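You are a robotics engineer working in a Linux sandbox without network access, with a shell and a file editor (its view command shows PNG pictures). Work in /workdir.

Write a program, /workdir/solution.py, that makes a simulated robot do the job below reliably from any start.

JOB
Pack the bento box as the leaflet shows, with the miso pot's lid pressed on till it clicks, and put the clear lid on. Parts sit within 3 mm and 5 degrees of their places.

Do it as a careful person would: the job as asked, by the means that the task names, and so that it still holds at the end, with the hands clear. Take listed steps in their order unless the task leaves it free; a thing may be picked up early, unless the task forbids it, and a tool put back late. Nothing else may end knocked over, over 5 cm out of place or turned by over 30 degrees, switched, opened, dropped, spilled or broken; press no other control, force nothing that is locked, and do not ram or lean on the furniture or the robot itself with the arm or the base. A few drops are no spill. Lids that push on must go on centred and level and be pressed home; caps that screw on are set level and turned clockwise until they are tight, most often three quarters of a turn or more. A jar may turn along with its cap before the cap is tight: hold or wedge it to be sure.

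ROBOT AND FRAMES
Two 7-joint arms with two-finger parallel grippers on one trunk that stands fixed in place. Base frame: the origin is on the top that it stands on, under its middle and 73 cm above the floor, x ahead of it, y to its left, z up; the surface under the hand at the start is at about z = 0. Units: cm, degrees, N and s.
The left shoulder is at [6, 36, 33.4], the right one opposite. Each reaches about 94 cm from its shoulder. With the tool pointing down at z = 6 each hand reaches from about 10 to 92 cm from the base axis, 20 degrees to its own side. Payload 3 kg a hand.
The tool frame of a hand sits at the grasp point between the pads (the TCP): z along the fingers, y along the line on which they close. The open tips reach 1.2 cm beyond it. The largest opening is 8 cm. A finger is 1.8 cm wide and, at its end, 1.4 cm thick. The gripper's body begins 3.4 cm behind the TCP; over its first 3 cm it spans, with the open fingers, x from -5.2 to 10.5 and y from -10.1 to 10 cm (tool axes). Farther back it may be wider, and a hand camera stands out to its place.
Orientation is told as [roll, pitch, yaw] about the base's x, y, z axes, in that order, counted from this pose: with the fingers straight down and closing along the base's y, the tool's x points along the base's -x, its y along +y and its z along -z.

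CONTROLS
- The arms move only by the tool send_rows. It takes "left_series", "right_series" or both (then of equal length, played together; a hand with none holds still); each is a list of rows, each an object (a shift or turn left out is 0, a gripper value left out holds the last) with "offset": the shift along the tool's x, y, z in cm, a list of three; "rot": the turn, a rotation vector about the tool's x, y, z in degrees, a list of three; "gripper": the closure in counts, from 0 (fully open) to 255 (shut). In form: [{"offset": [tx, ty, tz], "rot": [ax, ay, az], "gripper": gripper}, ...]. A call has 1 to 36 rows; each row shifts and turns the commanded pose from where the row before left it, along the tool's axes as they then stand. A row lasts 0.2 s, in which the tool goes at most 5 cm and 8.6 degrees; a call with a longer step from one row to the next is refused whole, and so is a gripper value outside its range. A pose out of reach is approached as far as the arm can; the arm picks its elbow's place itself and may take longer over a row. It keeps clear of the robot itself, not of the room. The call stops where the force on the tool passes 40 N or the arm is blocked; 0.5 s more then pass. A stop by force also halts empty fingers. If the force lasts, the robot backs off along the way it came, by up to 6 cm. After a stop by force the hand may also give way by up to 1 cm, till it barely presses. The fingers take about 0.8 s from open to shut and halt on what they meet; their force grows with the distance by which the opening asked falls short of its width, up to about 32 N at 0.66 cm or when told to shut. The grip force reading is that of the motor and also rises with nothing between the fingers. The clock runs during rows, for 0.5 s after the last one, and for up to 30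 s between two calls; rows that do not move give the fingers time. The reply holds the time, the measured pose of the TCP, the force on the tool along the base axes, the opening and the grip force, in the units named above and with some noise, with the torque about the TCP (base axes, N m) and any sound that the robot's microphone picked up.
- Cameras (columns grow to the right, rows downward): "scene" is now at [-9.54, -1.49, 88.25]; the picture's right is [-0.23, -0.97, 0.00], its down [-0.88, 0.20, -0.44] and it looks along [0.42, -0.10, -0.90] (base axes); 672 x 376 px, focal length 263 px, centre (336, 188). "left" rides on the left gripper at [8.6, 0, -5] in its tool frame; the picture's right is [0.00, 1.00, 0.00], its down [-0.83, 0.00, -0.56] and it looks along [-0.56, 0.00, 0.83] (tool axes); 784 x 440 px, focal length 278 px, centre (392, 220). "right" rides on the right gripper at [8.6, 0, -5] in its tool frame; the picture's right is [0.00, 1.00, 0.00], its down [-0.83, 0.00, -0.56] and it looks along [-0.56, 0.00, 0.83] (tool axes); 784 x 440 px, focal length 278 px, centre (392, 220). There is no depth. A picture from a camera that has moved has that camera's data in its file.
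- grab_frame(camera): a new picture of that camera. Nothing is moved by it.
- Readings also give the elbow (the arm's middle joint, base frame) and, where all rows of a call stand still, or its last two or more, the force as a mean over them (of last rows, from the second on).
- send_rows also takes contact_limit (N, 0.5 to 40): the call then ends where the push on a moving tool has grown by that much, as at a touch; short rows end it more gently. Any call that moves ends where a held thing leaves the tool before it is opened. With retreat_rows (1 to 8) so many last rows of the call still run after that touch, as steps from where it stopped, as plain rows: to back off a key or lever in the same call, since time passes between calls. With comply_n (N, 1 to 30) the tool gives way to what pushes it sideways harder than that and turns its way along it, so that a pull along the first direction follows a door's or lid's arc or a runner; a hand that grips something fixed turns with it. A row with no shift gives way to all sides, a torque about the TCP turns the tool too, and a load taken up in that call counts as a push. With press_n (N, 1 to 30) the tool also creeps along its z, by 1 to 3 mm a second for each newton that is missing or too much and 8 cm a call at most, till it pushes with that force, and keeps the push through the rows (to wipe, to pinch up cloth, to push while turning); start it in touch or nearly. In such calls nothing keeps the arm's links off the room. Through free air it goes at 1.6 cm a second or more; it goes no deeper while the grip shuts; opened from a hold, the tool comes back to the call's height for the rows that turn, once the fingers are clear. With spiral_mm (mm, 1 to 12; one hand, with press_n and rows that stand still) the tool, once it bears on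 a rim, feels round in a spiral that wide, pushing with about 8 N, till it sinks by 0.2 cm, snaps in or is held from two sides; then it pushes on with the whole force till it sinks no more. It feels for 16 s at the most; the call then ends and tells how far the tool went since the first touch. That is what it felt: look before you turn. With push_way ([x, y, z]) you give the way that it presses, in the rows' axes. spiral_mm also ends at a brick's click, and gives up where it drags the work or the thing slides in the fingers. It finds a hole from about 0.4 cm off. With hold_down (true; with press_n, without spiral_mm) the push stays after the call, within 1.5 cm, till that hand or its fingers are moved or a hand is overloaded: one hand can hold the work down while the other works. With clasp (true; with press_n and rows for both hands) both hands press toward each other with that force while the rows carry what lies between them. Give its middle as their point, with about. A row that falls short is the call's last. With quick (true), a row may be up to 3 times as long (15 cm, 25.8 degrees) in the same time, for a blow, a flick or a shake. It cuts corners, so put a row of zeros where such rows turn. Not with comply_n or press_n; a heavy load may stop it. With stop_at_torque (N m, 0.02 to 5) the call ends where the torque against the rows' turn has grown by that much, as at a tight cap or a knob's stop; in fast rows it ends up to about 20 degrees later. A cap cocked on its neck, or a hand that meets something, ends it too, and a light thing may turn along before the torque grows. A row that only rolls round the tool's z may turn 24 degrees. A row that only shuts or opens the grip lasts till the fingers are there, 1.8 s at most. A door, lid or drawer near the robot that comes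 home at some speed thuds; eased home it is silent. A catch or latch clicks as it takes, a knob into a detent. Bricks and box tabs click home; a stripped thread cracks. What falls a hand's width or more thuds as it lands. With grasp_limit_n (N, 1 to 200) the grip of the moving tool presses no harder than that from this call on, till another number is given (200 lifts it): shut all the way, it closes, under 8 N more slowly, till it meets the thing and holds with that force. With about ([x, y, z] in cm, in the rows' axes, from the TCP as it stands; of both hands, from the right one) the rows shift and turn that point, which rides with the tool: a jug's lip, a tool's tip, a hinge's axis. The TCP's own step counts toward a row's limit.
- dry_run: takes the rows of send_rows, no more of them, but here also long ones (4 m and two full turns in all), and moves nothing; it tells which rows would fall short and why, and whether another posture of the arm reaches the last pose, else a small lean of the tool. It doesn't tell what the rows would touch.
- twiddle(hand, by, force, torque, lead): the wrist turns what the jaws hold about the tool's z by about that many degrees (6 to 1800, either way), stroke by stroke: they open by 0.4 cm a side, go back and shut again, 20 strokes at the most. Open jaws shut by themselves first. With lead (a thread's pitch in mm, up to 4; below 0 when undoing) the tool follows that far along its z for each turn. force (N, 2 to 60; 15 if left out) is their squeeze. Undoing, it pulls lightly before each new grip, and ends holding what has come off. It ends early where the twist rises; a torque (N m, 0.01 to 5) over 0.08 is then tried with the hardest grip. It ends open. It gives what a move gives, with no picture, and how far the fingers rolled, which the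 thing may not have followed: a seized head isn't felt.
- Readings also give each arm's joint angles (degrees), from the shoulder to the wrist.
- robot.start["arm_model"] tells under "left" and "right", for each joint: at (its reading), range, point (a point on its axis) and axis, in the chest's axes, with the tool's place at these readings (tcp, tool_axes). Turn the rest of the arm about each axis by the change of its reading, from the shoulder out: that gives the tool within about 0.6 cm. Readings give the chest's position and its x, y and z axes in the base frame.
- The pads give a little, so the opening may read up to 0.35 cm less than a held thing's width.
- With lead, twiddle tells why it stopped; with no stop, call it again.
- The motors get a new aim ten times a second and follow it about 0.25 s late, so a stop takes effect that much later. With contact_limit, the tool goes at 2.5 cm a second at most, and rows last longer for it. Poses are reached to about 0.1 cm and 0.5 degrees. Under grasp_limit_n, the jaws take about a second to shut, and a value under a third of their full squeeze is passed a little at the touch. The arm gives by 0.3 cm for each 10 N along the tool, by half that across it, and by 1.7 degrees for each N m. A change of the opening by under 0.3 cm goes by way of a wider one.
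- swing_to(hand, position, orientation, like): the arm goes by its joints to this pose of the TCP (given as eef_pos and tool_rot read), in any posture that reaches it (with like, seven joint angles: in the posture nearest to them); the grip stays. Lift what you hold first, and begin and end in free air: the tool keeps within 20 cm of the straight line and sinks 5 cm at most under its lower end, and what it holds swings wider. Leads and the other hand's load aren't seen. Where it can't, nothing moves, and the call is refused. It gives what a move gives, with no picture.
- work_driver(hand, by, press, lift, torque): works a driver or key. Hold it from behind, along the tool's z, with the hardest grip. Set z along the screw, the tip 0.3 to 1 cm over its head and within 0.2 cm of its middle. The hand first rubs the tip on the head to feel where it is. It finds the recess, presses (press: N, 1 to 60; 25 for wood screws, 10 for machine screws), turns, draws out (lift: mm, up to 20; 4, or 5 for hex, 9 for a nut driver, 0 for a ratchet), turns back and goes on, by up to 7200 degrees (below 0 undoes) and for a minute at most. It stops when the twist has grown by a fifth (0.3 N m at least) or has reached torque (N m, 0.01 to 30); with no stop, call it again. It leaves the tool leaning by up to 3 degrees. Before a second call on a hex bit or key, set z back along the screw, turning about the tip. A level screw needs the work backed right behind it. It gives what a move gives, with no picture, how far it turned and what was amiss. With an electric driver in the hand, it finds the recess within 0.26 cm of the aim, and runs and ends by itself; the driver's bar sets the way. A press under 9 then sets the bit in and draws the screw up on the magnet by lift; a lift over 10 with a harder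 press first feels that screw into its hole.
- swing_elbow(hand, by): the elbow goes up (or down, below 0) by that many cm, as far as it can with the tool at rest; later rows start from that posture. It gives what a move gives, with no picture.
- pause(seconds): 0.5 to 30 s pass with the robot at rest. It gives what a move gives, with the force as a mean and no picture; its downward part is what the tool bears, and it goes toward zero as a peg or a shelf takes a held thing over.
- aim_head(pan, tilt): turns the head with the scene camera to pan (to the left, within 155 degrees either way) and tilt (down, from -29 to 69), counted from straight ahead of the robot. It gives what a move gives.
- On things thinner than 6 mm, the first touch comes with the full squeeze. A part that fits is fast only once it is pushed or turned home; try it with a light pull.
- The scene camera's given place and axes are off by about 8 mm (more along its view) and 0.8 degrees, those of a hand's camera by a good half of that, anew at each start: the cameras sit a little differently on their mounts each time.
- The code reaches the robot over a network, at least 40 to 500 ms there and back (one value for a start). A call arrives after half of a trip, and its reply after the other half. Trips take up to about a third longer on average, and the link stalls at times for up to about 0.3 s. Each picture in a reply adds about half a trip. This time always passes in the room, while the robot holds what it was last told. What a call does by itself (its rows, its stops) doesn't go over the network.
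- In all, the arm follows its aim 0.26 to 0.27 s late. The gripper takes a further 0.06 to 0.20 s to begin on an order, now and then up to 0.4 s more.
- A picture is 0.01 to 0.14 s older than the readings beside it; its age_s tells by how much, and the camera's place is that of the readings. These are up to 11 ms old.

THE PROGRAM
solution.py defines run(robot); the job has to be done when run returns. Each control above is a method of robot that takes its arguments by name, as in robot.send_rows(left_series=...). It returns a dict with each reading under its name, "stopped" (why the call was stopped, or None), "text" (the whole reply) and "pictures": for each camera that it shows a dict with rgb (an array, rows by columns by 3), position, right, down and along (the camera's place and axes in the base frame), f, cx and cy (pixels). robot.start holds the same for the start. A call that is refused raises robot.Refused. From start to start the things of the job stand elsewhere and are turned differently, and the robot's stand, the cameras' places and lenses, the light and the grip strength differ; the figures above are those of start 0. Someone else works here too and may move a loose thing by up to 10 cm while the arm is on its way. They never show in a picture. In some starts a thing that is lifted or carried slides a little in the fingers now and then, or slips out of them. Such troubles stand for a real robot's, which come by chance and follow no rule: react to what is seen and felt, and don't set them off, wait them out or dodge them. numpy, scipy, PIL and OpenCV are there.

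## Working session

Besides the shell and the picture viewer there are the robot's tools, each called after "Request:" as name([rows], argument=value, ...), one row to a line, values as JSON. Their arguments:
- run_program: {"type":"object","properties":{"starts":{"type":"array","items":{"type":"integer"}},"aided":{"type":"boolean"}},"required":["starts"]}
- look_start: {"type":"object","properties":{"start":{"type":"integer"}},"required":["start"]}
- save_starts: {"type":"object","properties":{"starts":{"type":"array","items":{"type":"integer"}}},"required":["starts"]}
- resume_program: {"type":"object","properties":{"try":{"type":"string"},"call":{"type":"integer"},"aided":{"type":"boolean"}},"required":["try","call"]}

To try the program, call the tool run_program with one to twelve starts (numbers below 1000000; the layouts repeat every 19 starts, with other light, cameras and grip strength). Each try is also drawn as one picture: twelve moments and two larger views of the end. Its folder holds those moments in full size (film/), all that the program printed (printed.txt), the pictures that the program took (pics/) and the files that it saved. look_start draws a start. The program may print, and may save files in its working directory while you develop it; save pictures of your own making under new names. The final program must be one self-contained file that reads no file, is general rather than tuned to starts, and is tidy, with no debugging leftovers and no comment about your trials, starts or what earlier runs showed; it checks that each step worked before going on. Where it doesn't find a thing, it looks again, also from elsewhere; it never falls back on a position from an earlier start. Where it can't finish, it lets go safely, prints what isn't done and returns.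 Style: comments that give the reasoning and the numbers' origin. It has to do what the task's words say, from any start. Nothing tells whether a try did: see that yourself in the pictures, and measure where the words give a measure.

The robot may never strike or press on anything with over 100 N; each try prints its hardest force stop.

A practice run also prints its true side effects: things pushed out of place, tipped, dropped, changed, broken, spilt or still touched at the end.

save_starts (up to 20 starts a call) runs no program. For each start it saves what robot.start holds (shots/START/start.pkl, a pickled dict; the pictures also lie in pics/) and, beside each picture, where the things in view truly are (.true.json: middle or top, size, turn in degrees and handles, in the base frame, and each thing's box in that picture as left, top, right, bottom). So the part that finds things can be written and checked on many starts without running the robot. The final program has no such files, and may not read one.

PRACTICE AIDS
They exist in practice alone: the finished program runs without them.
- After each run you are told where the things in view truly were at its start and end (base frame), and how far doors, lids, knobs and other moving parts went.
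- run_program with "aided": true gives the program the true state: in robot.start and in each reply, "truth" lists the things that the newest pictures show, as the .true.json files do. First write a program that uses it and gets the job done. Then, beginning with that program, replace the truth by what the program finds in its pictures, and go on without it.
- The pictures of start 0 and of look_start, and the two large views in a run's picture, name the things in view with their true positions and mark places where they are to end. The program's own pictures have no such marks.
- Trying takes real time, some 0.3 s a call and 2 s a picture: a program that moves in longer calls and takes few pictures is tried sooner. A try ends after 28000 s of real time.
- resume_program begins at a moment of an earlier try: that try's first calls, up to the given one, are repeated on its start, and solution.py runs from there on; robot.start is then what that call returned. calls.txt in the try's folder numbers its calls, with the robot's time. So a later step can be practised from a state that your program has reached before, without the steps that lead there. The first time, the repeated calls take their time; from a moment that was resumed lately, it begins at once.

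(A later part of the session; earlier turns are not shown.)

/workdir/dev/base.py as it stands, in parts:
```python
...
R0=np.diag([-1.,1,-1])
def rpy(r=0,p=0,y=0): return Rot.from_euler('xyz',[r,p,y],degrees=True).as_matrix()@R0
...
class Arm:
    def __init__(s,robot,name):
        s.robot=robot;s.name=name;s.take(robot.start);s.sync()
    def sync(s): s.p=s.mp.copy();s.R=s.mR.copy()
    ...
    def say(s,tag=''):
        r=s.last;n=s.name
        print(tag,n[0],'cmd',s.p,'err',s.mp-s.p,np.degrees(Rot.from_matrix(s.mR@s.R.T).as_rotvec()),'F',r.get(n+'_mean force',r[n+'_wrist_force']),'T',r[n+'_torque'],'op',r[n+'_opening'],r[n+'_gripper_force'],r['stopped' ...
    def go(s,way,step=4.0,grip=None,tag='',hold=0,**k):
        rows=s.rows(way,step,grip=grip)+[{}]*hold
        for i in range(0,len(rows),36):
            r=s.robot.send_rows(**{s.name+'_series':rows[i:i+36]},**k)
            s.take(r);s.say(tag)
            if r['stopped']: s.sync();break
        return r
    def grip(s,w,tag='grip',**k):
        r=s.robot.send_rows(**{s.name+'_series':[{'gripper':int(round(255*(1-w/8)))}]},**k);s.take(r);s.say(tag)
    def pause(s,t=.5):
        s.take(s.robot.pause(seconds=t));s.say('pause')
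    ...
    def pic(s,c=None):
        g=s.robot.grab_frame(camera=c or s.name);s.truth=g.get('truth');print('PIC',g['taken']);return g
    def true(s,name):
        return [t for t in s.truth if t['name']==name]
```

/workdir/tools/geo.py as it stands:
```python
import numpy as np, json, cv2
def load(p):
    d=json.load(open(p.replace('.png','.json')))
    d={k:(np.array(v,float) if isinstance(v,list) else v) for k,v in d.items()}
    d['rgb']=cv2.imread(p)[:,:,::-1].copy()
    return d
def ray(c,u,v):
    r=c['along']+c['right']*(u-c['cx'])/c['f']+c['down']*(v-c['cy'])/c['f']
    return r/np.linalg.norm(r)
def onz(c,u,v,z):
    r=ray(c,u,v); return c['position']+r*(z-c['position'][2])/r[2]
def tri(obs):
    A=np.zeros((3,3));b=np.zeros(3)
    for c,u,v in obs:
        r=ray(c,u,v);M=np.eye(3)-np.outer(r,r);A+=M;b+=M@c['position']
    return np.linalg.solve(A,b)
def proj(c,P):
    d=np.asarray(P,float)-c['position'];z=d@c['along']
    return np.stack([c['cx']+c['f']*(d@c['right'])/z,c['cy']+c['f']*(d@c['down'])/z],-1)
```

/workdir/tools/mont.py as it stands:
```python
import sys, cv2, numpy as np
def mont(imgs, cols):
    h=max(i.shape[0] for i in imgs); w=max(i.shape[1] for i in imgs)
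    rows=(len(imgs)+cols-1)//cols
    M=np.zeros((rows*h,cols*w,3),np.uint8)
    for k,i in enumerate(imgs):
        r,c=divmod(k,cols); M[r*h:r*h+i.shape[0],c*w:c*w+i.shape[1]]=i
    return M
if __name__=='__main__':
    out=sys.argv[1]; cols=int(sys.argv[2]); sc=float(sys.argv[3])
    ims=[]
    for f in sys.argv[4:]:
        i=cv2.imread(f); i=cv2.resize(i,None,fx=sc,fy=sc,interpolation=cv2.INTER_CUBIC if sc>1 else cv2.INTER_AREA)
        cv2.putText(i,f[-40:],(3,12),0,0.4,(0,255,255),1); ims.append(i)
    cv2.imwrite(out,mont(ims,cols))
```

Request:
run_program(starts=[0], aided=true)

```text
start 0: the program ran to its end; ended at 90 s after 65 calls; force stops 0; side effects: none; picture: runs/006_start0/film.png
truly, at the start (base frame, cm): bento box middle [30.8, -8.9, 2.4], turned -89.0 degrees; long divider middle [47.5, -44.8, 2.9], turned -118.0 degrees; short divider middle [44.4, -43.1, 2.9], turned -118.0 degrees; rice roll middle [29.2, 25.2, 2.3], turned -84.0 degrees; rice roll middle [29.9, 18.7, 2.3], turned -84.0 degrees; rice roll middle [30.7, 12.2, 2.3], turned -84.0 degrees; omelette slice middle [21.8, 17.8, 2.0], turned -84.0 degrees; omelette slice middle [22.5, 11.3, 2.0], turned -84.0 degrees; sushi roll middle [14.5, 17.0, 2.1], turned -84.0 degrees; sushi roll middle [15.3, 10.5, 2.1], turned -84.0 degrees; cherry tomato middle [13.8, 23.6, 2.1], turned -84.0 degrees; meatball middle [21.0, 24.4, 2.2], turned -84.0 degrees; green side cup middle [41.4, 9.5, 1.0], turned -74.0 degrees; orange side cup middle [44.4, -5.3, 1.0], turned -86.0 degrees; miso pot middle [41.5, -25.3, 1.3], turned -78.0 degrees; bento lid middle [23.9, -36.9, 1.7], turned -93.0 degrees
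truly, at the end (base frame, cm): bento box middle [30.8, -11.7, 2.4], turned -95.0 degrees; long divider middle [47.5, -44.8, 2.9], turned -118.0 degrees; short divider middle [44.4, -43.1, 2.9], turned -118.0 degrees; rice roll middle [29.2, 25.2, 2.3], turned -84.0 degrees; rice roll middle [29.9, 18.7, 2.3], turned -84.0 degrees; rice roll middle [30.7, 12.2, 2.3], turned -84.0 degrees; omelette slice middle [21.8, 17.8, 2.0], turned -84.0 degrees; omelette slice middle [22.5, 11.3, 2.0], turned -84.0 degrees; sushi roll middle [14.5, 17.0, 2.1], turned -84.0 degrees; sushi roll middle [15.3, 10.5, 2.1], turned -84.0 degrees; cherry tomato middle [13.8, 23.6, 2.1], turned -84.0 degrees; meatball middle [21.0, 24.4, 2.2], turned -84.0 degrees; green side cup middle [41.4, 9.5, 1.0], turned -74.0 degrees; orange side cup middle [44.4, -5.3, 1.0], turned -86.0 degrees; miso pot middle [41.5, -25.3, 1.3], turned -78.0 degrees; bento lid middle [23.9, -36.9, 1.7], turned -93.0 degrees
f: [150.0, -210.0]"]
     left [-0.01  0.01  0.03] [-0.5  0.   0. ]
pause r cmd [33.05 -5.96  8.89] err [-0.08 -0.03  0.13] [-0.1  0.1  0. ] F [-0.04, 0.09, 0.27] T [0.02, 0.01, 0.0] op 8.01 0.0  
 r cmd [30.67  4.6   6.58] err [ 0.01 -0.11 -0.  ] [-0.1  -0.1   0.12] F [0.04, 0.61, -0.25] T [-0.01, -0.01, -0.03] op 8.01 0.0  ["right joints allow a turn about the tool's z of: [180.0, -220.0]"]
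PIC 
 r cmd [30.68  6.01  5.94] err [-0.02 -0.08  0.08] [ 0.   -0.19  0.15] F [0.16, 0.03, -0.08] T [0.02, 0.01, 0.02] op 8.01 0.1  ["right joints allow a turn about the tool's z of: [180.0, -220.0]"]
PIC 
 r cmd [41.6  -8.77  6.58] err [-0.03  0.09  0.19] [ 0.  -0.  -0.1] F [0.47, -0.09, -0.14] T [0.0, 0.02, 0.0] op 8.01 0.0  ["right joints allow a turn about the tool's z of: [90.0, -280.0]"]
PIC 
 r cmd [43.01 -8.78  5.94] err [-0.11  0.15  0.08] [ 0.19 -0.1  -0.05] F [-0.05, 0.07, -0.1] T [0.01, 0.01, 0.01] op 8.01 0.1  ["right joints allow a turn about the tool's z of: [100.0, -280.0]"]
PIC
```

```bash
cd /workdir; cat runs/006_start0/printed.txt | sed 's/F \[.*op/op/' | cut -c1-160
```

```text
 r cmd [36. -8. 22.] err [-0.15 -0.05  0.05] [0.  0.2 0. ] op 7.98 0.0  ["right joints allow a turn about the tool's z of: [210.0, -170.0]"]
 r cmd [ 36. -14.  22.] err [-0.04  0.05  0.05] [ 0.2  0.1 -0.2] op 7.98 0.0  ["right joints allow a turn about the tool's z of: [220.0, -200.0]"]
 l cmd [36.    5.05 28.33] err [-0.04  0.1   0.13] [-0.   -0.22 -0.07] op 8.0 0.0  ["left joints allow a turn about the tool's z of: [190.0, -240.0]"]
PIC 
 r cmd [ 36. -14.  22.] err [-0.07 -0.02  0.04] [0.1 0.  0.1] op 7.98 0.0  ["right joints allow a turn about the tool's z of: [130.0, -290.0]"]
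PIC 
 r cmd [ 36. -14.  22.] err [-0.07 -0.01  0.04] [-0.   0.2  0.1] op 7.98 0.1  ["right joints allow a turn about the tool's z of: [220.0, -200.0]"]
grip r cmd [ 36. -14.  22.] err [-0.07 -0.01  0.04] [0.  0.2 0. ] op 5.01 0.2  ["right joints allow a turn about the tool's z of: [220.0, -200.0]"]
PIC 
PIC 
grip r cmd [ 36. -14.  22.] err [-0.07 -0.01  0.04] [0.  0.2 0. ] op 3.03 0.1  ["right joints allow a turn about the tool's z of: [220.0, -200.0]"]
PIC 
grip r cmd [ 36. -14.  22.] err [-0.07 -0.01  0.04] [-0.   0.2  0.1] op 0.02 25.3  ["right joints allow a turn about the tool's z of: [220.0, -200.0]"]
PIC 
PIC 
grip r cmd [ 36. -14.  22.] err [-0.07 -0.01  0.03] [0.  0.2 0. ] op 8.01 0.0  ["right joints allow a turn about the tool's z of: [220.0, -200.0]"]
 l cmd [45. 50. 35.] err [0.18 0.02 0.  ] [ 0.2  0.1 -0. ] op 8.0 0.1  ["left joints allow a turn about the tool's z of: [240.0, -140.0]"]
 r cmd [34.33 -2.   17.05] err [-0.1   0.01  0.08] [-0.   0.1  0.1] op 8.01 0.0  ["right joints allow a turn about the tool's z of: [90.0, -240.0]"]
PIC 
 r cmd [31.19  5.52 16.36] err [-0.05  0.15  0.06] [-0.09  0.05 -0.1 ] op 8.01 0.0  ["right joints allow a turn about the tool's z of: [120.0, -250.0]"]
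PIC 
 r cmd [30.    0.33 13.05] err [-0.04  0.12  0.21] [-0.1  0.  -0.1] op 8.01 0.2  ["right joints allow a turn about the tool's z of: [130.0, -220.0]"]
PIC 
 r cmd [26.63 -0.63 21.58] err [-0.01 -0.02 -0.04] [-0.07 -0.21  0.12] op 8.01 0.0  ["right joints allow a turn about the tool's z of: [230.0, -140.0]"]
PIC 
 r cmd [29.63 -6.   16.36] err [-0.09  0.03  0.02] [-0.19  0.1  -0.07] op 8.01 0.1  ["right joints allow a turn about the tool's z of: [280.0, -120.0]"]
PIC 
 r cmd [31.61  4.13 12.38] err [-0.1   0.01 -0.08] [-0.03 -0.12  0.03] op 8.01 0.0  ["right joints allow a turn about the tool's z of: [200.0, -170.0]"]
PIC 
 r cmd [ 30.  -11.4  17. ] err [-0.1   0.04  0.02] [-0.2 -0.1  0.1] op 8.01 0.1  ["right joints allow a turn about the tool's z of: [210.0, -210.0]"]
PIC 
 r cmd [28.6 -4.  17. ] err [-0.02  0.02  0.02] [ 0.2 -0.2  0. ] op 8.01 0.0  ["right joints allow a turn about the tool's z of: [110.0, -260.0]"]
PIC 
 r cmd [32.07  6.49 12.94] err [-0.11 -0.05 -0.02] [-0.03  0.13  0.03] op 8.01 0.1  ["right joints allow a turn about the tool's z of: [50.0, -330.0]"]
PIC 
 r cmd [33.35 18.17 23.4 ] err [-0.07 -0.04 -0.02] [ 0.07  0.06 -0.07] op 8.01 0.1  ["right joints allow a turn about the tool's z of: [80.0, -270.0]"]
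PIC 
 r cmd [28.  14.6 13. ] err [-0.01  0.17  0.13] [0.1 0.2 0.1] op 8.01 0.0  ["right joints allow a turn about the tool's z of: [140.0, -230.0]"]
PIC 
 r cmd [30.86 14.6  11.58] err [-0.04 -0.09  0.07] [ 0.02 -0.22  0.12] op 8.01 0.1  ["right joints allow a turn about the tool's z of: [240.0, -160.0]"]
PIC 
 r cmd [30. -9. 12.] err [-0.05 -0.11  0.09] [ 0.3 -0.   0. ] op 8.01 0.0  ["right joints allow a turn about the tool's z of: [200.0, -160.0]"]
 r cmd [30.8 -8.9 10. ] err [0.06 0.05 0.13] [ 0.1 -0.1  0.2] op 8.01 0.1  ["right joints allow a turn about the tool's z of: [160.0, -210.0]"]
fine r cmd [30.74 -8.95  9.87] err [-0.03  0.02  0.13] [ 0.2 -0.2 -0.1] op 8.01 0.1  ["right joints allow a turn about the tool's z of: [160.0, -210.0]"]
     left [-0.09 -0.03  0.  ] [ 0.1 -0.1 -0.3]
fine r cmd [30.83 -8.92  9.87] err [-0.06  0.09  0.04] [ 0.  -0.2 -0.1] op 8.01 0.0  ["right joints allow a turn about the tool's z of: [160.0, -210.0]"]
     left [-0.03  0.07 -0.09] [-0.2  0.   0. ]
fine r cmd [30.86 -8.99  9.96] err [-0.1   0.06  0.04] [-0.2 -0.2 -0.1] op 8.01 0.0  ["right joints allow a turn about the tool's z of: [160.0, -210.0]"]
     left [-0.04 -0.03  0.  ] [-0.2  0.   0. ]
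pause r cmd [30.86 -8.99  9.96] err [-0.11  0.06  0.03] [-0.2 -0.2 -0.1] op 8.01 0.1  
 r cmd [30.8 -2.  10. ] err [-0.04 -0.01  0.01] [-0.1 -0.2 -0.1] op 8.01 0.1  ["right joints allow a turn about the tool's z of: [150.0, -220.0]"]
fine r cmd [30.84 -1.99  9.99] err [-0.08  0.   -0.01] [-0.  -0.3 -0.2] op 8.01 0.1  ["right joints allow a turn about the tool's z of: [150.0, -220.0]"]
     left [-0.04  0.01 -0.02] [ 0.1 -0.1 -0.1]
fine r cmd [30.88 -2.   10.01] err [-0.01 -0.03  0.08] [ 0.2  0.1 -0.3] op 8.01 0.1  ["right joints allow a turn about the tool's z of: [150.0, -220.0]"]
     left [ 0.07 -0.03  0.09] [ 0.2  0.4 -0.1]
fine r cmd [30.81 -1.97  9.92] err [-0.11 -0.03  0.05] [0.3 0.  0.2] op 8.01 0.0  ["right joints allow a turn about the tool's z of: [150.0, -220.0]"]
     left [-0.1   0.   -0.03] [ 0.1 -0.1  0.5]
pause r cmd [30.81 -1.97  9.92] err [-0.09 -0.03  0.05] [0.3 0.  0.1] op 8.01 0.0  
 r cmd [33. -6.  9.] err [-0.14 -0.01  0.14] [ 0.1 -0.2 -0. ] op 8.01 0.0  ["right joints allow a turn about the tool's z of: [150.0, -210.0]"]
fine r cmd [33.14 -5.99  8.86] err [-0.15 -0.01  0.06] [ 0.1 -0.3 -0. ] op 8.01 0.0  ["right joints allow a turn about the tool's z of: [160.0, -210.0]"]
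     left [-0.01  0.   -0.08] [-0.  -0.1  0. ]
fine r cmd [33.15 -5.99  8.94] err [-0.05 -0.04  0.11] [ 0.3  0.1 -0. ] op 8.01 0.0  ["right joints allow a turn about the tool's z of: [160.0, -210.0]"]
     left [ 0.1  -0.03  0.05] [0.2 0.4 0. ]
fine r cmd [33.05 -5.96  8.89] err [-0.06 -0.03  0.14] [-0.2  0.1  0. ] op 8.01 0.1  ["right joints allow a turn about the tool's z of: [150.0, -210.0]"]
     left [-0.01  0.01  0.03] [-0.5  0.   0. ]
pause r cmd [33.05 -5.96  8.89] err [-0.08 -0.03  0.13] [-0.1  0.1  0. ] op 8.01 0.0  
 r cmd [30.67  4.6   6.58] err [ 0.01 -0.11 -0.  ] [-0.1  -0.1   0.12] op 8.01 0.0  ["right joints allow a turn about the tool's z of: [180.0, -220.0]"]
PIC 
 r cmd [30.68  6.01  5.94] err [-0.02 -0.08  0.08] [ 0.   -0.19  0.15] op 8.01 0.1  ["right joints allow a turn about the tool's z of: [180.0, -220.0]"]
PIC 
 r cmd [41.6  -8.77  6.58] err [-0.03  0.09  0.19] [ 0.  -0.  -0.1] op 8.01 0.0  ["right joints allow a turn about the tool's z of: [90.0, -280.0]"]
PIC 
 r cmd [43.01 -8.78  5.94] err [-0.11  0.15  0.08] [ 0.19 -0.1  -0.05] op 8.01 0.1  ["right joints allow a turn about the tool's z of: [100.0, -280.0]"]
PIC 
                                                                                                                                                                
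```

```bash
cd /workdir; ls runs/006_start0/pics/*.png | xargs -n1 basename | tr '\n' ' '; python3 - <<'E'
import sys,glob; sys.path.insert(0,'tools')
from geo import *
from mont import mont
L=sorted(glob.glob('runs/006_start0/pics/*_left.png'))[1:]
R=sorted(glob.glob('runs/006_start0/pics/*_right.png'))[1:]
g=lambda f:cv2.rotate(cv2.imread(f),cv2.ROTATE_180)
cv2.imwrite('view/a.png',mont([cv2.resize(g(f)[110:290,270:520],None,fx=3.2,fy=3.2,interpolation=cv2.INTER_CUBIC) for f in L],2))
cv2.imwrite('view/b.png',mont([np.clip(255*(g(f)/255.)**.6,0,255).astype('u1') for f in R[-4:]+R[1:3]],2))
E
```

```text
000_left.png 000_right.png 000_scene.png 005_left.png 008_left.png 011_right.png 012_left.png 015_right.png 017_right.png 018_left.png 023_right.png 026_right.png 028_right.png 030_right.png 033_right.png 035_right.png 038_right.png 040_right.png 043_right.png 045_right.png 048_right.png 050_right.png 072_right.png 074_right.png 077_right.png 079_right.png 
```

View /workdir/view/a.png

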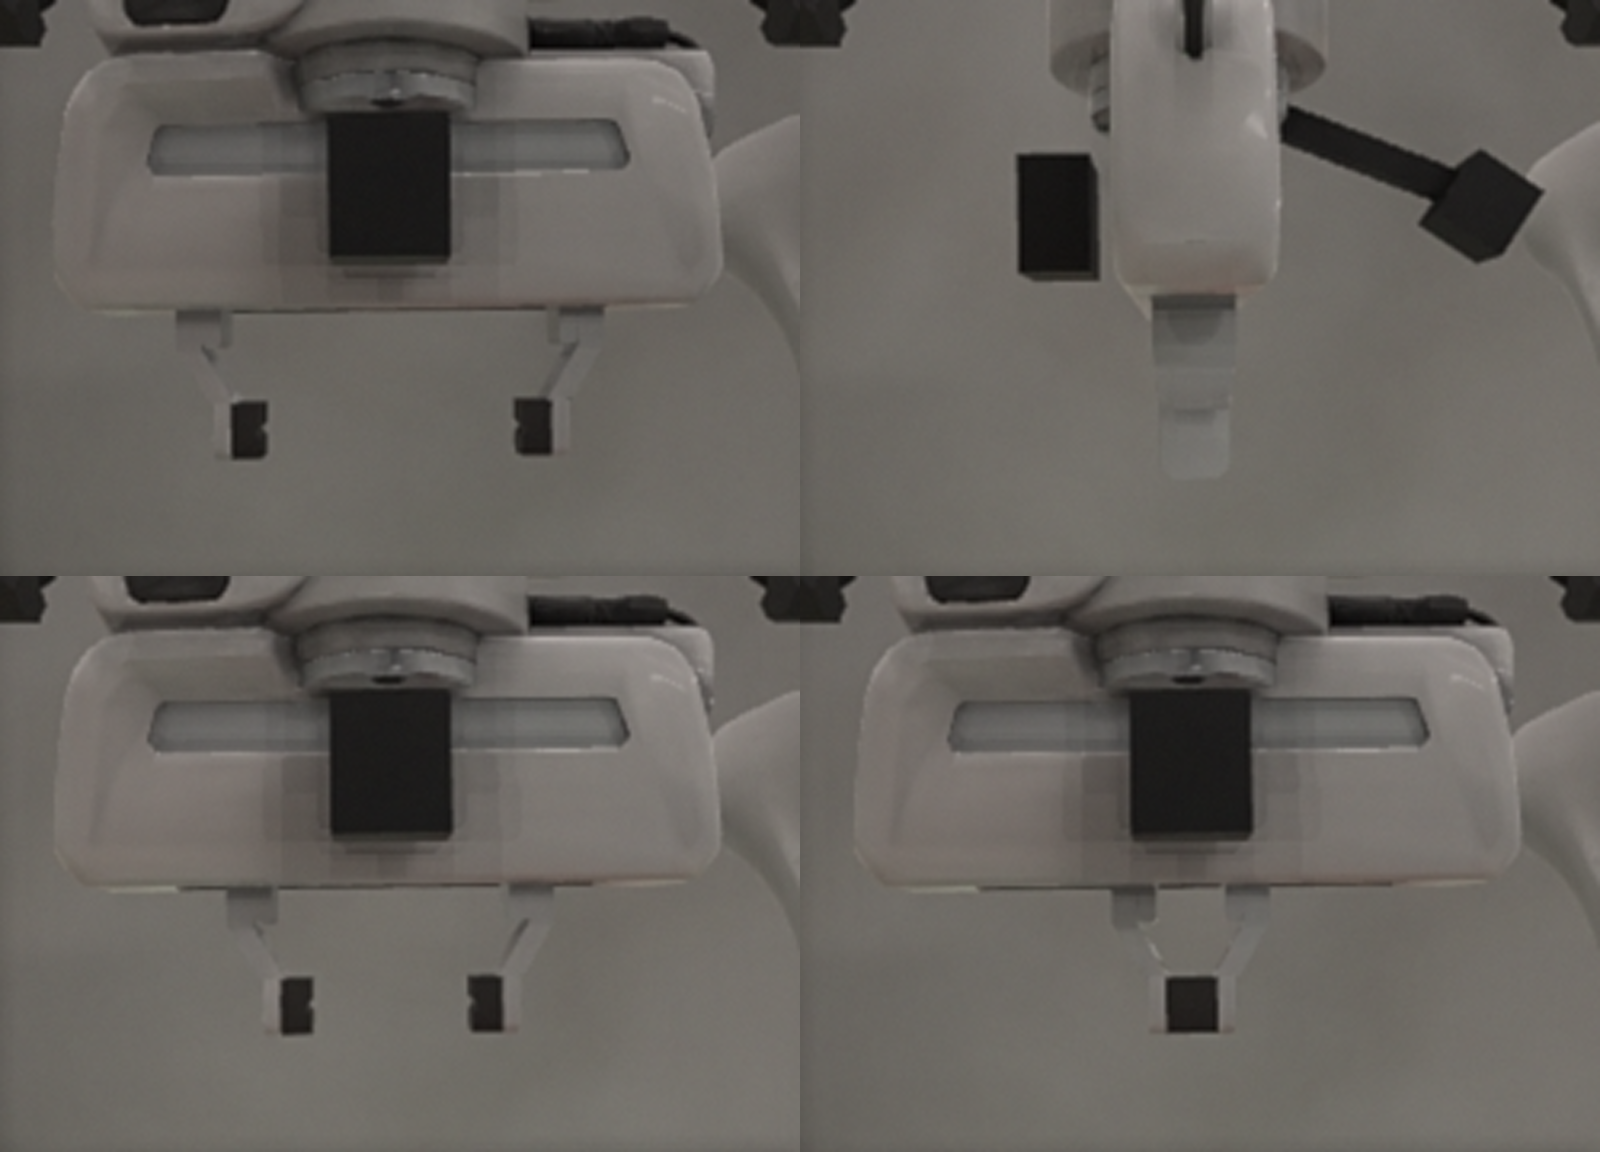

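View /workdir/view/b.png

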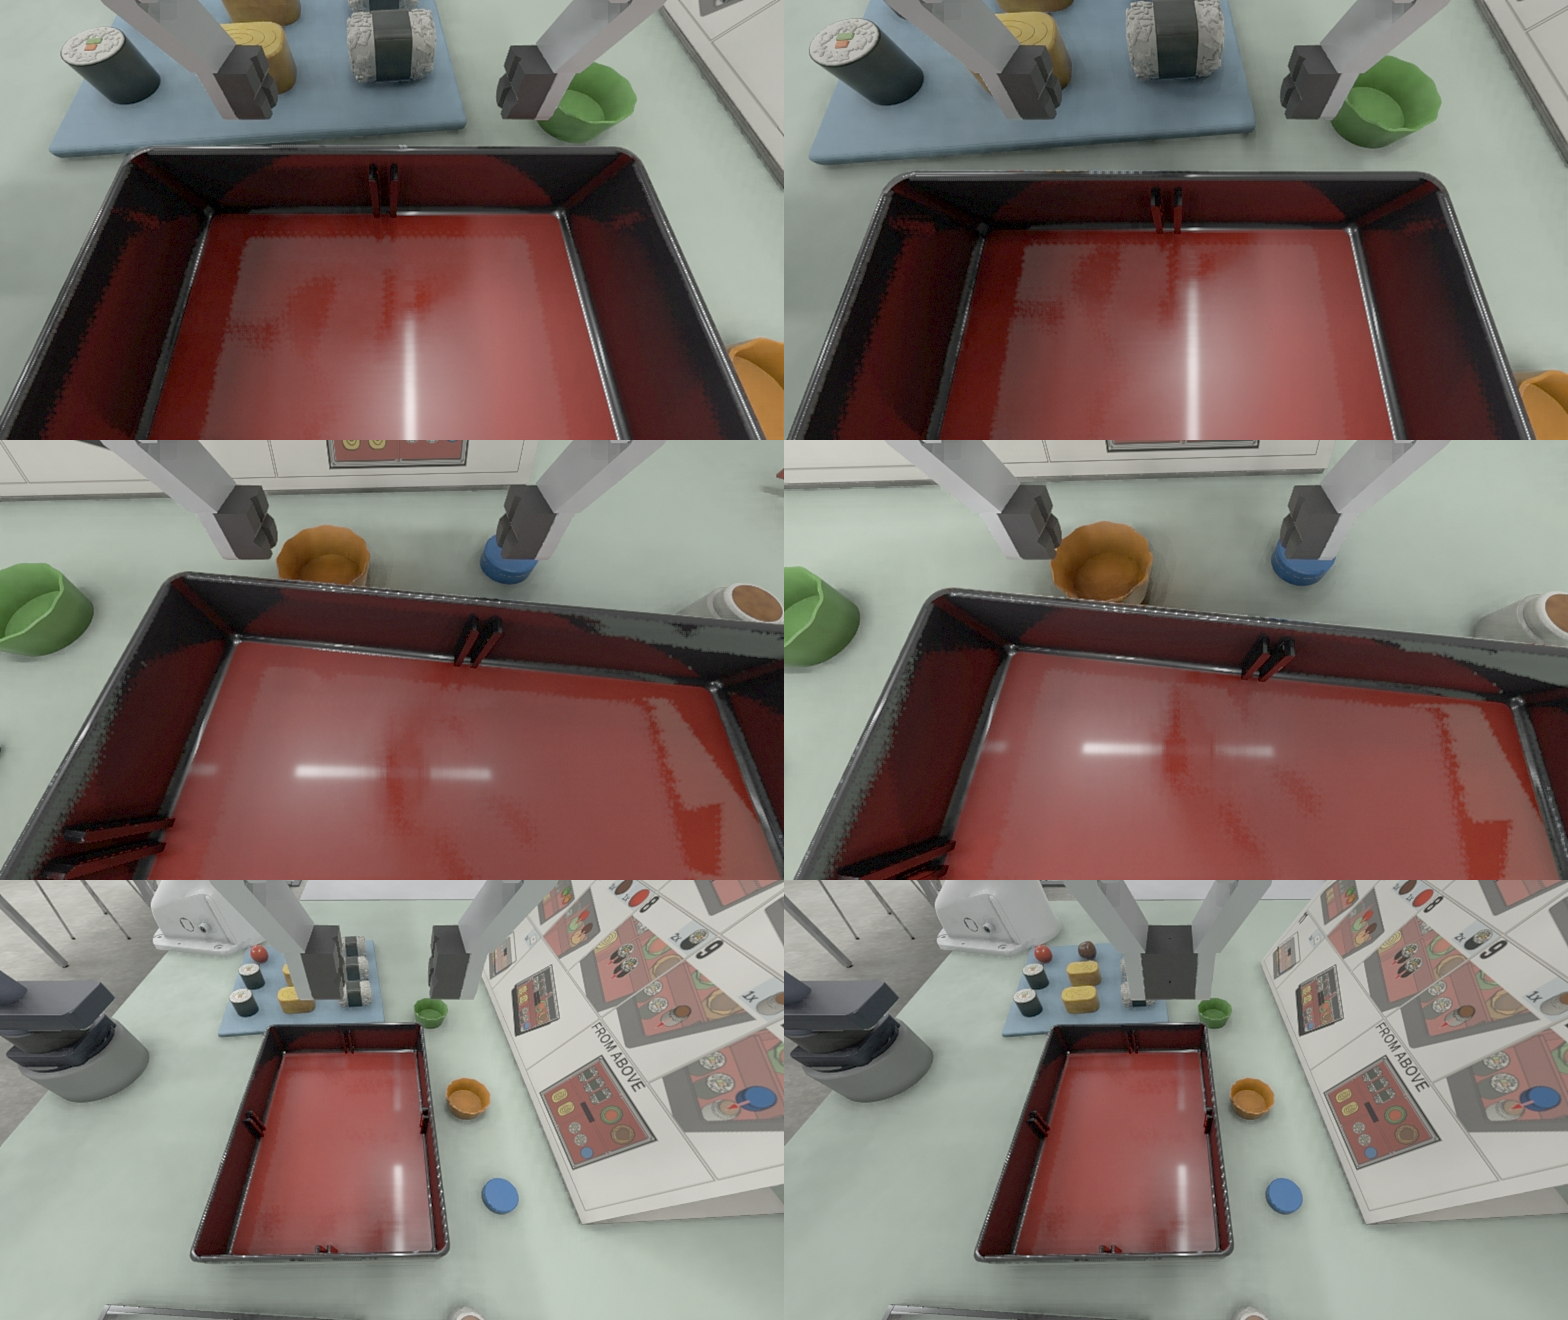

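```bash
cd /workdir; sed -i "s/if not l.startswith(('left_','right_','chest','head','clock'))/if not l.startswith(('left','right','chest','head','clock'))/; s/;print('PIC',g\['taken'\]);return g/;s.log.append((s.truth,s.last[s.name+'_opening']));pickle.dump(s.log,open(s.name+'.pkl','wb'));return g/; s/s.robot=robot;s.name=name;/s.log=[];s.robot=robot;s.name=name;/" dev/base.py
cat > dev/x3.py <<'E'
def Z(a): return Rot.from_euler('z',a,degrees=True).as_matrix()
def run(robot):
    A=Arm(robot,'right');L=Arm(robot,'left')
    L.go([((42,52,35),R0)])
    A.go([((38,-10,33),R0),((32,-12,20),rpy(0,0,90))],hold=1);A.pic('scene');known={}
    def get(name,near=None):
        c=A.true(name)
        if near is not None:c.sort(key=lambda t:np.linalg.norm(np.array(t['centre'][:2])-near[:2]))
        if not c: print('MISSING',name);return known[name]
        known[name]=c[0];return c[0]
    def show(t):
        b=get('bento box');d=Z(-b['yaw'])@(np.array(t['centre'])-b['centre'])
        print('  ==',t['name'],'in box',d[:2],'z',t['foot_top_z'],'yaw',t['yaw']-b['yaw'],'tilt',t['tilt'],'box',b['centre'],b['yaw'])
    def pick(name,w,zt,force,yaw=None,off=0,near=None):
        print('---',name)
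        t=get(name,near)
        for z in (13,7.5):
            c=np.array(t['centre']);y=t['yaw']+180 if yaw is None else yaw;Q=rpy(0,0,y);g=c+Z(t['yaw'])@[off,0,0]
            A.go([((A.p[0],A.p[1],max(A.p[2],z)),A.R),((g[0],g[1],z),Q)],grip=int(255*(1-w/8)),hold=2);A.pic();t=get(name,c)
        c=np.array(t['centre']);y=t['yaw']+180 if yaw is None else yaw;Q=rpy(0,0,y);g=c+Z(t['yaw'])@[off,0,0]
        A.go([((g[0],g[1],7.5),Q),((g[0],g[1],zt+1.2),Q)],step=1.5,contact_limit=5,hold=1);A.pic()
        A.grip(0,grasp_limit_n=force);A.pic();t=get(name,c);print('  held',t['centre'],t['yaw'],t['tilt'],t['foot_top_z'])
        A.go([((g[0],g[1],10),Q)],step=2,hold=1);A.pic();t=get(name,c);print('  held',t['centre'],t['yaw'],t['tilt'],t['foot_top_z'])
        return t
    def place(t,xy,yaw,zb,op,off=0,lim=3,zh=5.4):
        name=t['name'];b=get('bento box');dz=A.mp[2]-t['foot_top_z'][0]
        for z in (10,zh+dz):
            c=np.array(b['centre'])+Z(b['yaw'])@[xy[0],xy[1],0];Q=rpy(0,0,b['yaw']+90+yaw);g=c+Q@[off,0,0]
            A.go([((g[0],g[1],z),Q)],hold=2);A.pic();b=get('bento box')
        t=get(name,c);show(t)
        c=np.array(b['centre'])+Z(b['yaw'])@[xy[0],xy[1],0];Q=rpy(0,0,b['yaw']+90+yaw);g=c+Q@[off,0,0]
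        e=A.mp-A.p
        A.go([((g[0]-e[0],g[1]-e[1],z),Q),((g[0]-e[0],g[1]-e[1],zb+dz),Q)],step=.5,contact_limit=lim,tag='down');print('   bottom at',A.mp[2]-dz);A.pause();A.pic();show(get(name,c))
        A.grip(A.last['right_opening']+op,tag='open');A.pic();show(get(name,c))
        A.go([((A.p[0],A.p[1],8),A.R)],step=1,contact_limit=5);A.go([((A.p[0],A.p[1],13),A.R)],hold=1);A.pic();show(get(name,c))
    t=pick('long divider',2,3.1,30);place(t,(0,0),90,0,1,lim=6)
    t=pick('short divider',2,3.1,30,off=1.8);place(t,(0,0),0,0,1,off=-1.8,lim=6)
    for x,n in [(-9.6,(29,25)),(-6,(30,19)),(-2.4,(31,12))]:
        t=pick('rice roll',6.5,2.6,8,near=np.array(n));place(t,(x,4.5),90,0,.5)
    for x,n in [(-8.3,(22,18)),(-3.7,(22,11))]:
        t=pick('omelette slice',6.3,2.2,8,near=np.array(n));place(t,(x,-4.5),90,0,.5)
    t=pick('green side cup',6.3,1.1,5,yaw=0);place(t,(3.3,4.5),90,0,.5)
    t=pick('orange side cup',6.3,1.1,5,yaw=0);place(t,(8.7,4.5),90,0,.5)
    t=pick('cherry tomato',4.5,1.9,5);place(t,(3.3,4.5),90,0,.5)
    t=pick('meatball',4.5,2.0,5);place(t,(8.7,4.5),90,0,.5)
    for x,n in [(2.4,(14,17)),(6,(15,10))]:
        t=pick('sushi roll',4.6,1.9,8,near=np.array(n));place(t,(x,-4.5),90,0,.5)
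    t=pick('miso pot',4.4,.9,12,yaw=0);place(t,(9.6,-4.5),90,0,.6)
    A.go([((42,-16,14),R0)],hold=1);A.pic()
    t=pick('pot lid',4.6,.3,15,yaw=0);place(t,(9.6,-4.5),90,1.7,.6,lim=25)
    A.go([((25,-35,18),rpy(0,0,90))],hold=1);A.pic()
    t=pick('bento lid',3,1.6,30);place(t,(0,0),90,3,1.5,lim=8,zh=5.8)
    A.go([((32,-12,22),rpy(0,0,90))],hold=1);A.pic()
    print(' '*1500)
E
cat dev/base.py dev/x3.py > solution.py
```

```text
(no output)
```

Request:
run_program(starts=[0], aided=true)

```text
start 0: the program crashed; ended at 34 s after 25 calls; force stops 0; side effects: none; picture: runs/007_start0/film.png
truly, at the start (base frame, cm): bento box middle [30.8, -8.9, 2.4], turned -89.0 degrees; long divider middle [47.5, -44.8, 2.9], turned -118.0 degrees; short divider middle [44.4, -43.1, 2.9], turned -118.0 degrees; rice roll middle [29.2, 25.2, 2.3], turned -84.0 degrees; rice roll middle [29.9, 18.7, 2.3], turned -84.0 degrees; rice roll middle [30.7, 12.2, 2.3], turned -84.0 degrees; omelette slice middle [21.8, 17.8, 2.0], turned -84.0 degrees; omelette slice middle [22.5, 11.3, 2.0], turned -84.0 degrees; sushi roll middle [14.5, 17.0, 2.1], turned -84.0 degrees; sushi roll middle [15.3, 10.5, 2.1], turned -84.0 degrees; cherry tomato middle [13.8, 23.6, 2.1], turned -84.0 degrees; meatball middle [21.0, 24.4, 2.2], turned -84.0 degrees; green side cup middle [41.4, 9.5, 1.0], turned -74.0 degrees; orange side cup middle [44.4, -5.3, 1.0], turned -86.0 degrees; miso pot middle [41.5, -25.3, 1.3], turned -78.0 degrees; bento lid middle [23.9, -36.9, 1.7], turned -93.0 degrees
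truly, at the end (base frame, cm): bento box middle [30.7, -8.9, 2.4], turned -89.0 degrees; long divider middle [30.7, -8.9, 2.4], turned -89.0 degrees; short divider middle [44.2, -43.0, 2.9], turned -118.0 degrees; rice roll middle [29.2, 25.2, 2.3], turned -84.0 degrees; rice roll middle [29.9, 18.7, 2.3], turned -84.0 degrees; rice roll middle [30.7, 12.2, 2.3], turned -84.0 degrees; omelette slice middle [21.8, 17.8, 2.0], turned -84.0 degrees; omelette slice middle [22.5, 11.3, 2.0], turned -84.0 degrees; sushi roll middle [14.5, 17.0, 2.1], turned -84.0 degrees; sushi roll middle [15.3, 10.5, 2.1], turned -84.0 degrees; cherry tomato middle [13.8, 23.6, 2.1], turned -84.0 degrees; meatball middle [21.0, 24.4, 2.2], turned -84.0 degrees; green side cup middle [41.4, 9.5, 1.0], turned -74.0 degrees; orange side cup middle [44.4, -5.3, 1.0], turned -86.0 degrees; bento lid middle [23.9, -36.9, 1.7], turned -93.0 degrees; pot lid middle [46.0, -15.7, 0.6], turned 103.0 degrees
1, 0.14, -0.08] T [-0.02, 0.02, 0.0] op 0.32 32.1  
  held [47.4, -44.7, 2.9] -118.0 0 [1.0, 4.8]
 r cmd [ 47.5 -44.8  10. ] err [-0.15  0.08 -0.02] [-0.13  0.18 -0.2 ] F [-0.6, 0.2, -1.5] T [0.0, 0.05, -0.01] op 0.32 32.5  
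  held [47.3, -44.8, 8.6] -118.0 0 [6.7, 10.5]
 r cmd [30.8 -8.9 10. ] err [ 0.16 -0.12  0.18] [0.1 0.1 0.3] F [-0.16, 0.54, -0.47] T [-0.01, -0.01, 0.02] op 0.32 32.4  
 r cmd [30.8  -8.9   8.68] err [ 0.05 -0.09  0.2 ] [0.1 0.1 0.2] F [0.0, 0.37, -0.29] T [-0.01, 0.02, -0.01] op 0.32 31.7  
  == long divider in box [ 0.1 -0. ] z [5.6, 9.5] yaw 0.0 tilt 0 box [30.8, -8.9, 2.4] -89.0
down r cmd [30.75 -8.81  3.28] err [-0.01 -0.01  0.5 ] [-0.   0.1  0.2] F [-0.1, 0.3, 1.8] T [-0.2, 0.01, 0.02] op 0.32 31.6 stopped in row 12 (right hand): the force on the tool changed by as much as was asked; the commanded pose now lies on the row's line, as far along as the tool got ["stopped in row 12 (right hand): the force on the tool changed by as much as was asked; the commanded pose now lies on the row's line, as far along as the tool got"]
   bottom at 0.49999999999999956
pause r cmd [30.74 -8.82  3.78] err [ 0.    0.   -0.01] [0. 0. 0.] F [-0.28, -0.04, 0.93] T [0.0, 0.01, -0.04] op 0.32 32.5  
  == long divider in box [0. 0.] z [0.5, 4.3] yaw 0.0 tilt 0 box [30.7, -8.9, 2.4] -89.0
open r cmd [30.74 -8.82  3.78] err [ 0.    0.   -0.01] [0. 0. 0.] F [-0.06, -0.13, 0.09] T [-0.03, 0.01, -0.01] op 1.36 0.0  
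  == long divider in box [0. 0.] z [0.5, 4.3] yaw 0.0 tilt 0 box [30.7, -8.9, 2.4] -89.0
 r cmd [30.74 -8.82  8.  ] err [-0.06 -0.03 -0.05] [0. 0. 0.] F [0.4, -0.6, -0.4] T [0.0, -0.02, 0.04] op 1.36 0.2  
 r cmd [30.74 -8.82 13.  ] err [-0.05 -0.02  0.04] [0. 0. 0.] F [-0.2, -0.3, 0.9] T [-0.02, 0.01, -0.04] op 1.36 0.1  
  == long divider in box [0. 0.] z [0.5, 4.3] yaw 0.0 tilt 0 box [30.7, -8.9, 2.4] -89.0
--- short divider
MISSING short divider
Traceback (most recent call last):
  File "solution.py", line 85, in run
    t=pick('short divider',2,3.1,30,off=1.8);place(t,(0,0),0,0,1,off=-1.8,lim=6)
  File "solution.py", line 64, in pick
    t=get(name,near)
  File "solution.py", line 57, in get
    if not c: print('MISSING',name);return known[name]
                                           ~~~~~^^^^^^
KeyError: 'short divider'
```

```bash
cd /workdir; grep -v '^ r cmd.* [0-9.]*  $' runs/007_start0/printed.txt | sed 's/ T \[[^]]*\]//; s/ err \[[^]]*\] \[[^]]*\]//' | cut -c1-210
```

```text
 l cmd [42. 52. 35.] F [0.4, 0.3, -0.3] op 8.0 0.1  
--- long divider
grip r cmd [ 47.5 -44.8   4.3] F [-0.01, 0.14, -0.08] op 0.32 32.1  
  held [47.4, -44.7, 2.9] -118.0 0 [1.0, 4.8]
  held [47.3, -44.8, 8.6] -118.0 0 [6.7, 10.5]
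  == long divider in box [ 0.1 -0. ] z [5.6, 9.5] yaw 0.0 tilt 0 box [30.8, -8.9, 2.4] -89.0
down r cmd [30.75 -8.81  3.28] F [-0.1, 0.3, 1.8] op 0.32 31.6 stopped in row 12 (right hand): the force on the tool changed by as much as was asked; the commanded pose now lies on the row's line, as far along 
   bottom at 0.49999999999999956
pause r cmd [30.74 -8.82  3.78] F [-0.28, -0.04, 0.93] op 0.32 32.5  
  == long divider in box [0. 0.] z [0.5, 4.3] yaw 0.0 tilt 0 box [30.7, -8.9, 2.4] -89.0
open r cmd [30.74 -8.82  3.78] F [-0.06, -0.13, 0.09] op 1.36 0.0  
  == long divider in box [0. 0.] z [0.5, 4.3] yaw 0.0 tilt 0 box [30.7, -8.9, 2.4] -89.0
  == long divider in box [0. 0.] z [0.5, 4.3] yaw 0.0 tilt 0 box [30.7, -8.9, 2.4] -89.0
--- short divider
MISSING short divider
Traceback (most recent call last):
  File "solution.py", line 85, in run
    t=pick('short divider',2,3.1,30,off=1.8);place(t,(0,0),0,0,1,off=-1.8,lim=6)
  File "solution.py", line 64, in pick
    t=get(name,near)
  File "solution.py", line 57, in get
    if not c: print('MISSING',name);return known[name]
                                           ~~~~~^^^^^^
KeyError: 'short divider'
```

```bash
cd /workdir; tail -2 runs/007_start0/calls.txt; python3 - <<'E'
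s=open('dev/base.py').read()
s=s.replace("r['stopped'] or '',[l for l in r['text'].split('\\n') if not l.startswith(('left','right','chest','head','clock'))] or '')","[l[:90] for l in r['text'].split('\\n') if not l.startswith(('left','right','chest','head','clock'))] or '')")
open('dev/base.py','w').write(s)
s=open('dev/x3.py').read()
s=s.replace("""    L.go([((42,52,35),R0)])
    A.go([((38,-10,33),R0),((32,-12,20),rpy(0,0,90))],hold=1);A.pic('scene');known={}
""","""    A.pic('scene');known={'short divider':dict(name='short divider',centre=[44.2,-43,2.9],yaw=-118),'miso pot':dict(name='miso pot',centre=[41.5,-25.3,1.3],yaw=-78)}
""").replace("        print('---',name)\n","        print('---',name)\n        if not A.true(name): A.pic('scene')\n").replace("    t=pick('long divider',2,3.1,30);place(t,(0,0),90,0,1,lim=6)\n","").replace("place(t,(0,0),0,0,1","place(t,(0,0),0,0.2,1")
s=s.replace("        if not c: print('MISSING',name);return known[name]","        if not c: print('MISSING',name);return dict(dict(tilt=0,foot_top_z=[0,0]),**known[name])")
s=s.replace("def get(name,near=None):","def get(name,near=None):\n        for t in A.truth: known[t['name']]=t")
open('dev/x3.py','w').write(s)
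E
cat dev/base.py dev/x3.py > solution.py
```

```text
24 33.6 s send_rows
25 33.9 s grab_frame
```

Request:
resume_program(try="007_start0", call=24, aided=true)

```text
start 0: the program ran to its end; ended at 513 s after 344 calls; force stops 1, the hardest at 46 N; side effects: none; picture: runs/008_start0/film.png
truly, at the start (base frame, cm): bento box middle [30.8, -8.9, 2.4], turned -89.0 degrees; long divider middle [47.5, -44.8, 2.9], turned -118.0 degrees; short divider middle [44.4, -43.1, 2.9], turned -118.0 degrees; rice roll middle [29.2, 25.2, 2.3], turned -84.0 degrees; rice roll middle [29.9, 18.7, 2.3], turned -84.0 degrees; rice roll middle [30.7, 12.2, 2.3], turned -84.0 degrees; omelette slice middle [21.8, 17.8, 2.0], turned -84.0 degrees; omelette slice middle [22.5, 11.3, 2.0], turned -84.0 degrees; sushi roll middle [14.5, 17.0, 2.1], turned -84.0 degrees; sushi roll middle [15.3, 10.5, 2.1], turned -84.0 degrees; cherry tomato middle [13.8, 23.6, 2.1], turned -84.0 degrees; meatball middle [21.0, 24.4, 2.2], turned -84.0 degrees; green side cup middle [41.4, 9.5, 1.0], turned -74.0 degrees; orange side cup middle [44.4, -5.3, 1.0], turned -86.0 degrees; miso pot middle [41.5, -25.3, 1.3], turned -78.0 degrees; bento lid middle [23.9, -36.9, 1.7], turned -93.0 degrees
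truly, at the end (base frame, cm): bento box middle [26.6, -26.1, 2.4], turned -142.0 degrees; long divider middle [26.5, -26.1, 2.4], turned -142.0 degrees; short divider middle [26.7, -26.4, 4.6], turned 127.0 degrees; rice roll middle [36.7, -22.5, 2.0], turned -142.0 degrees; rice roll middle [34.4, -24.6, 2.0], turned -140.0 degrees; rice roll middle [31.5, -26.6, 2.0], turned -136.0 degrees; omelette slice middle [30.3, -16.7, 1.7], turned -141.0 degrees; omelette slice middle [27.0, -19.6, 1.7], turned -139.0 degrees; sushi roll middle [12.8, 34.3, 2.1], turned -96.0 degrees; sushi roll middle [12.1, 27.8, 2.1], turned -96.0 degrees; cherry tomato middle [13.6, 41.0, 2.1], turned -97.0 degrees; meatball middle [20.8, 40.2, 2.2], turned -96.0 degrees; green side cup middle [32.7, -30.3, 2.7], turned 69.0 degrees; orange side cup middle [27.9, -21.2, 3.9], turned -41.0 degrees; miso pot middle [43.6, -29.4, 1.3], turned -27.0 degrees; bento lid middle [15.4, -53.1, 1.7], turned -112.0 degrees
1 30.92 30.87] [ 0.07  1.   22.3 ] F [-0.47, -0.06, -0.22] T [-0.01, 0.01, -0.01] op 1.51 0.1 ['stops so far: 2, the hardest at 46 N']
  == bento lid in box [25.45 14.38] z [0.0, 3.3] yaw 30.0 tilt 0 box [26.6, -26.1, 2.4] -142.0
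 r cmd [ 35.03 -51.98   8.  ] err [ 0.21 30.73 31.79] [ 0.06  1.15 22.29] F [0.0, -0.1, -0.2] T [-0.01, -0.02, 0.01] op 1.51 0.0 ['stops so far: 2, the hardest at 46 N']
 r cmd [ 35.03 -51.98   8.  ] err [ 0.21 30.73 30.85] [ 0.07  1.   22.3 ] F [-0.1, 0.1, -0.2] T [0.02, -0.03, -0.02] op 1.51 0.0 ['stops so far: 2, the hardest at 46 N']
 r cmd [ 35.03 -51.98  13.  ] err [ 0.42 30.73 30.75] [ 0.07  1.   22.3 ] F [0.2, 0.3, -1.0] T [0.02, 0.01, -0.01] op 1.51 0.0 ['stops so far: 2, the hardest at 46 N']
  == bento lid in box [25.45 14.38] z [0.0, 3.3] yaw 30.0 tilt 0 box [26.6, -26.1, 2.4] -142.0
 r cmd [ 32. -12.  22.] err [-14.58  26.54  30.98] [-0.08  0.91 22.5 ] F [-0.9, 0.0, -0.4] T [0.02, 0.01, -0.03] op 1.51 0.1 ['stops so far: 2, the hardest at 46 N']
```

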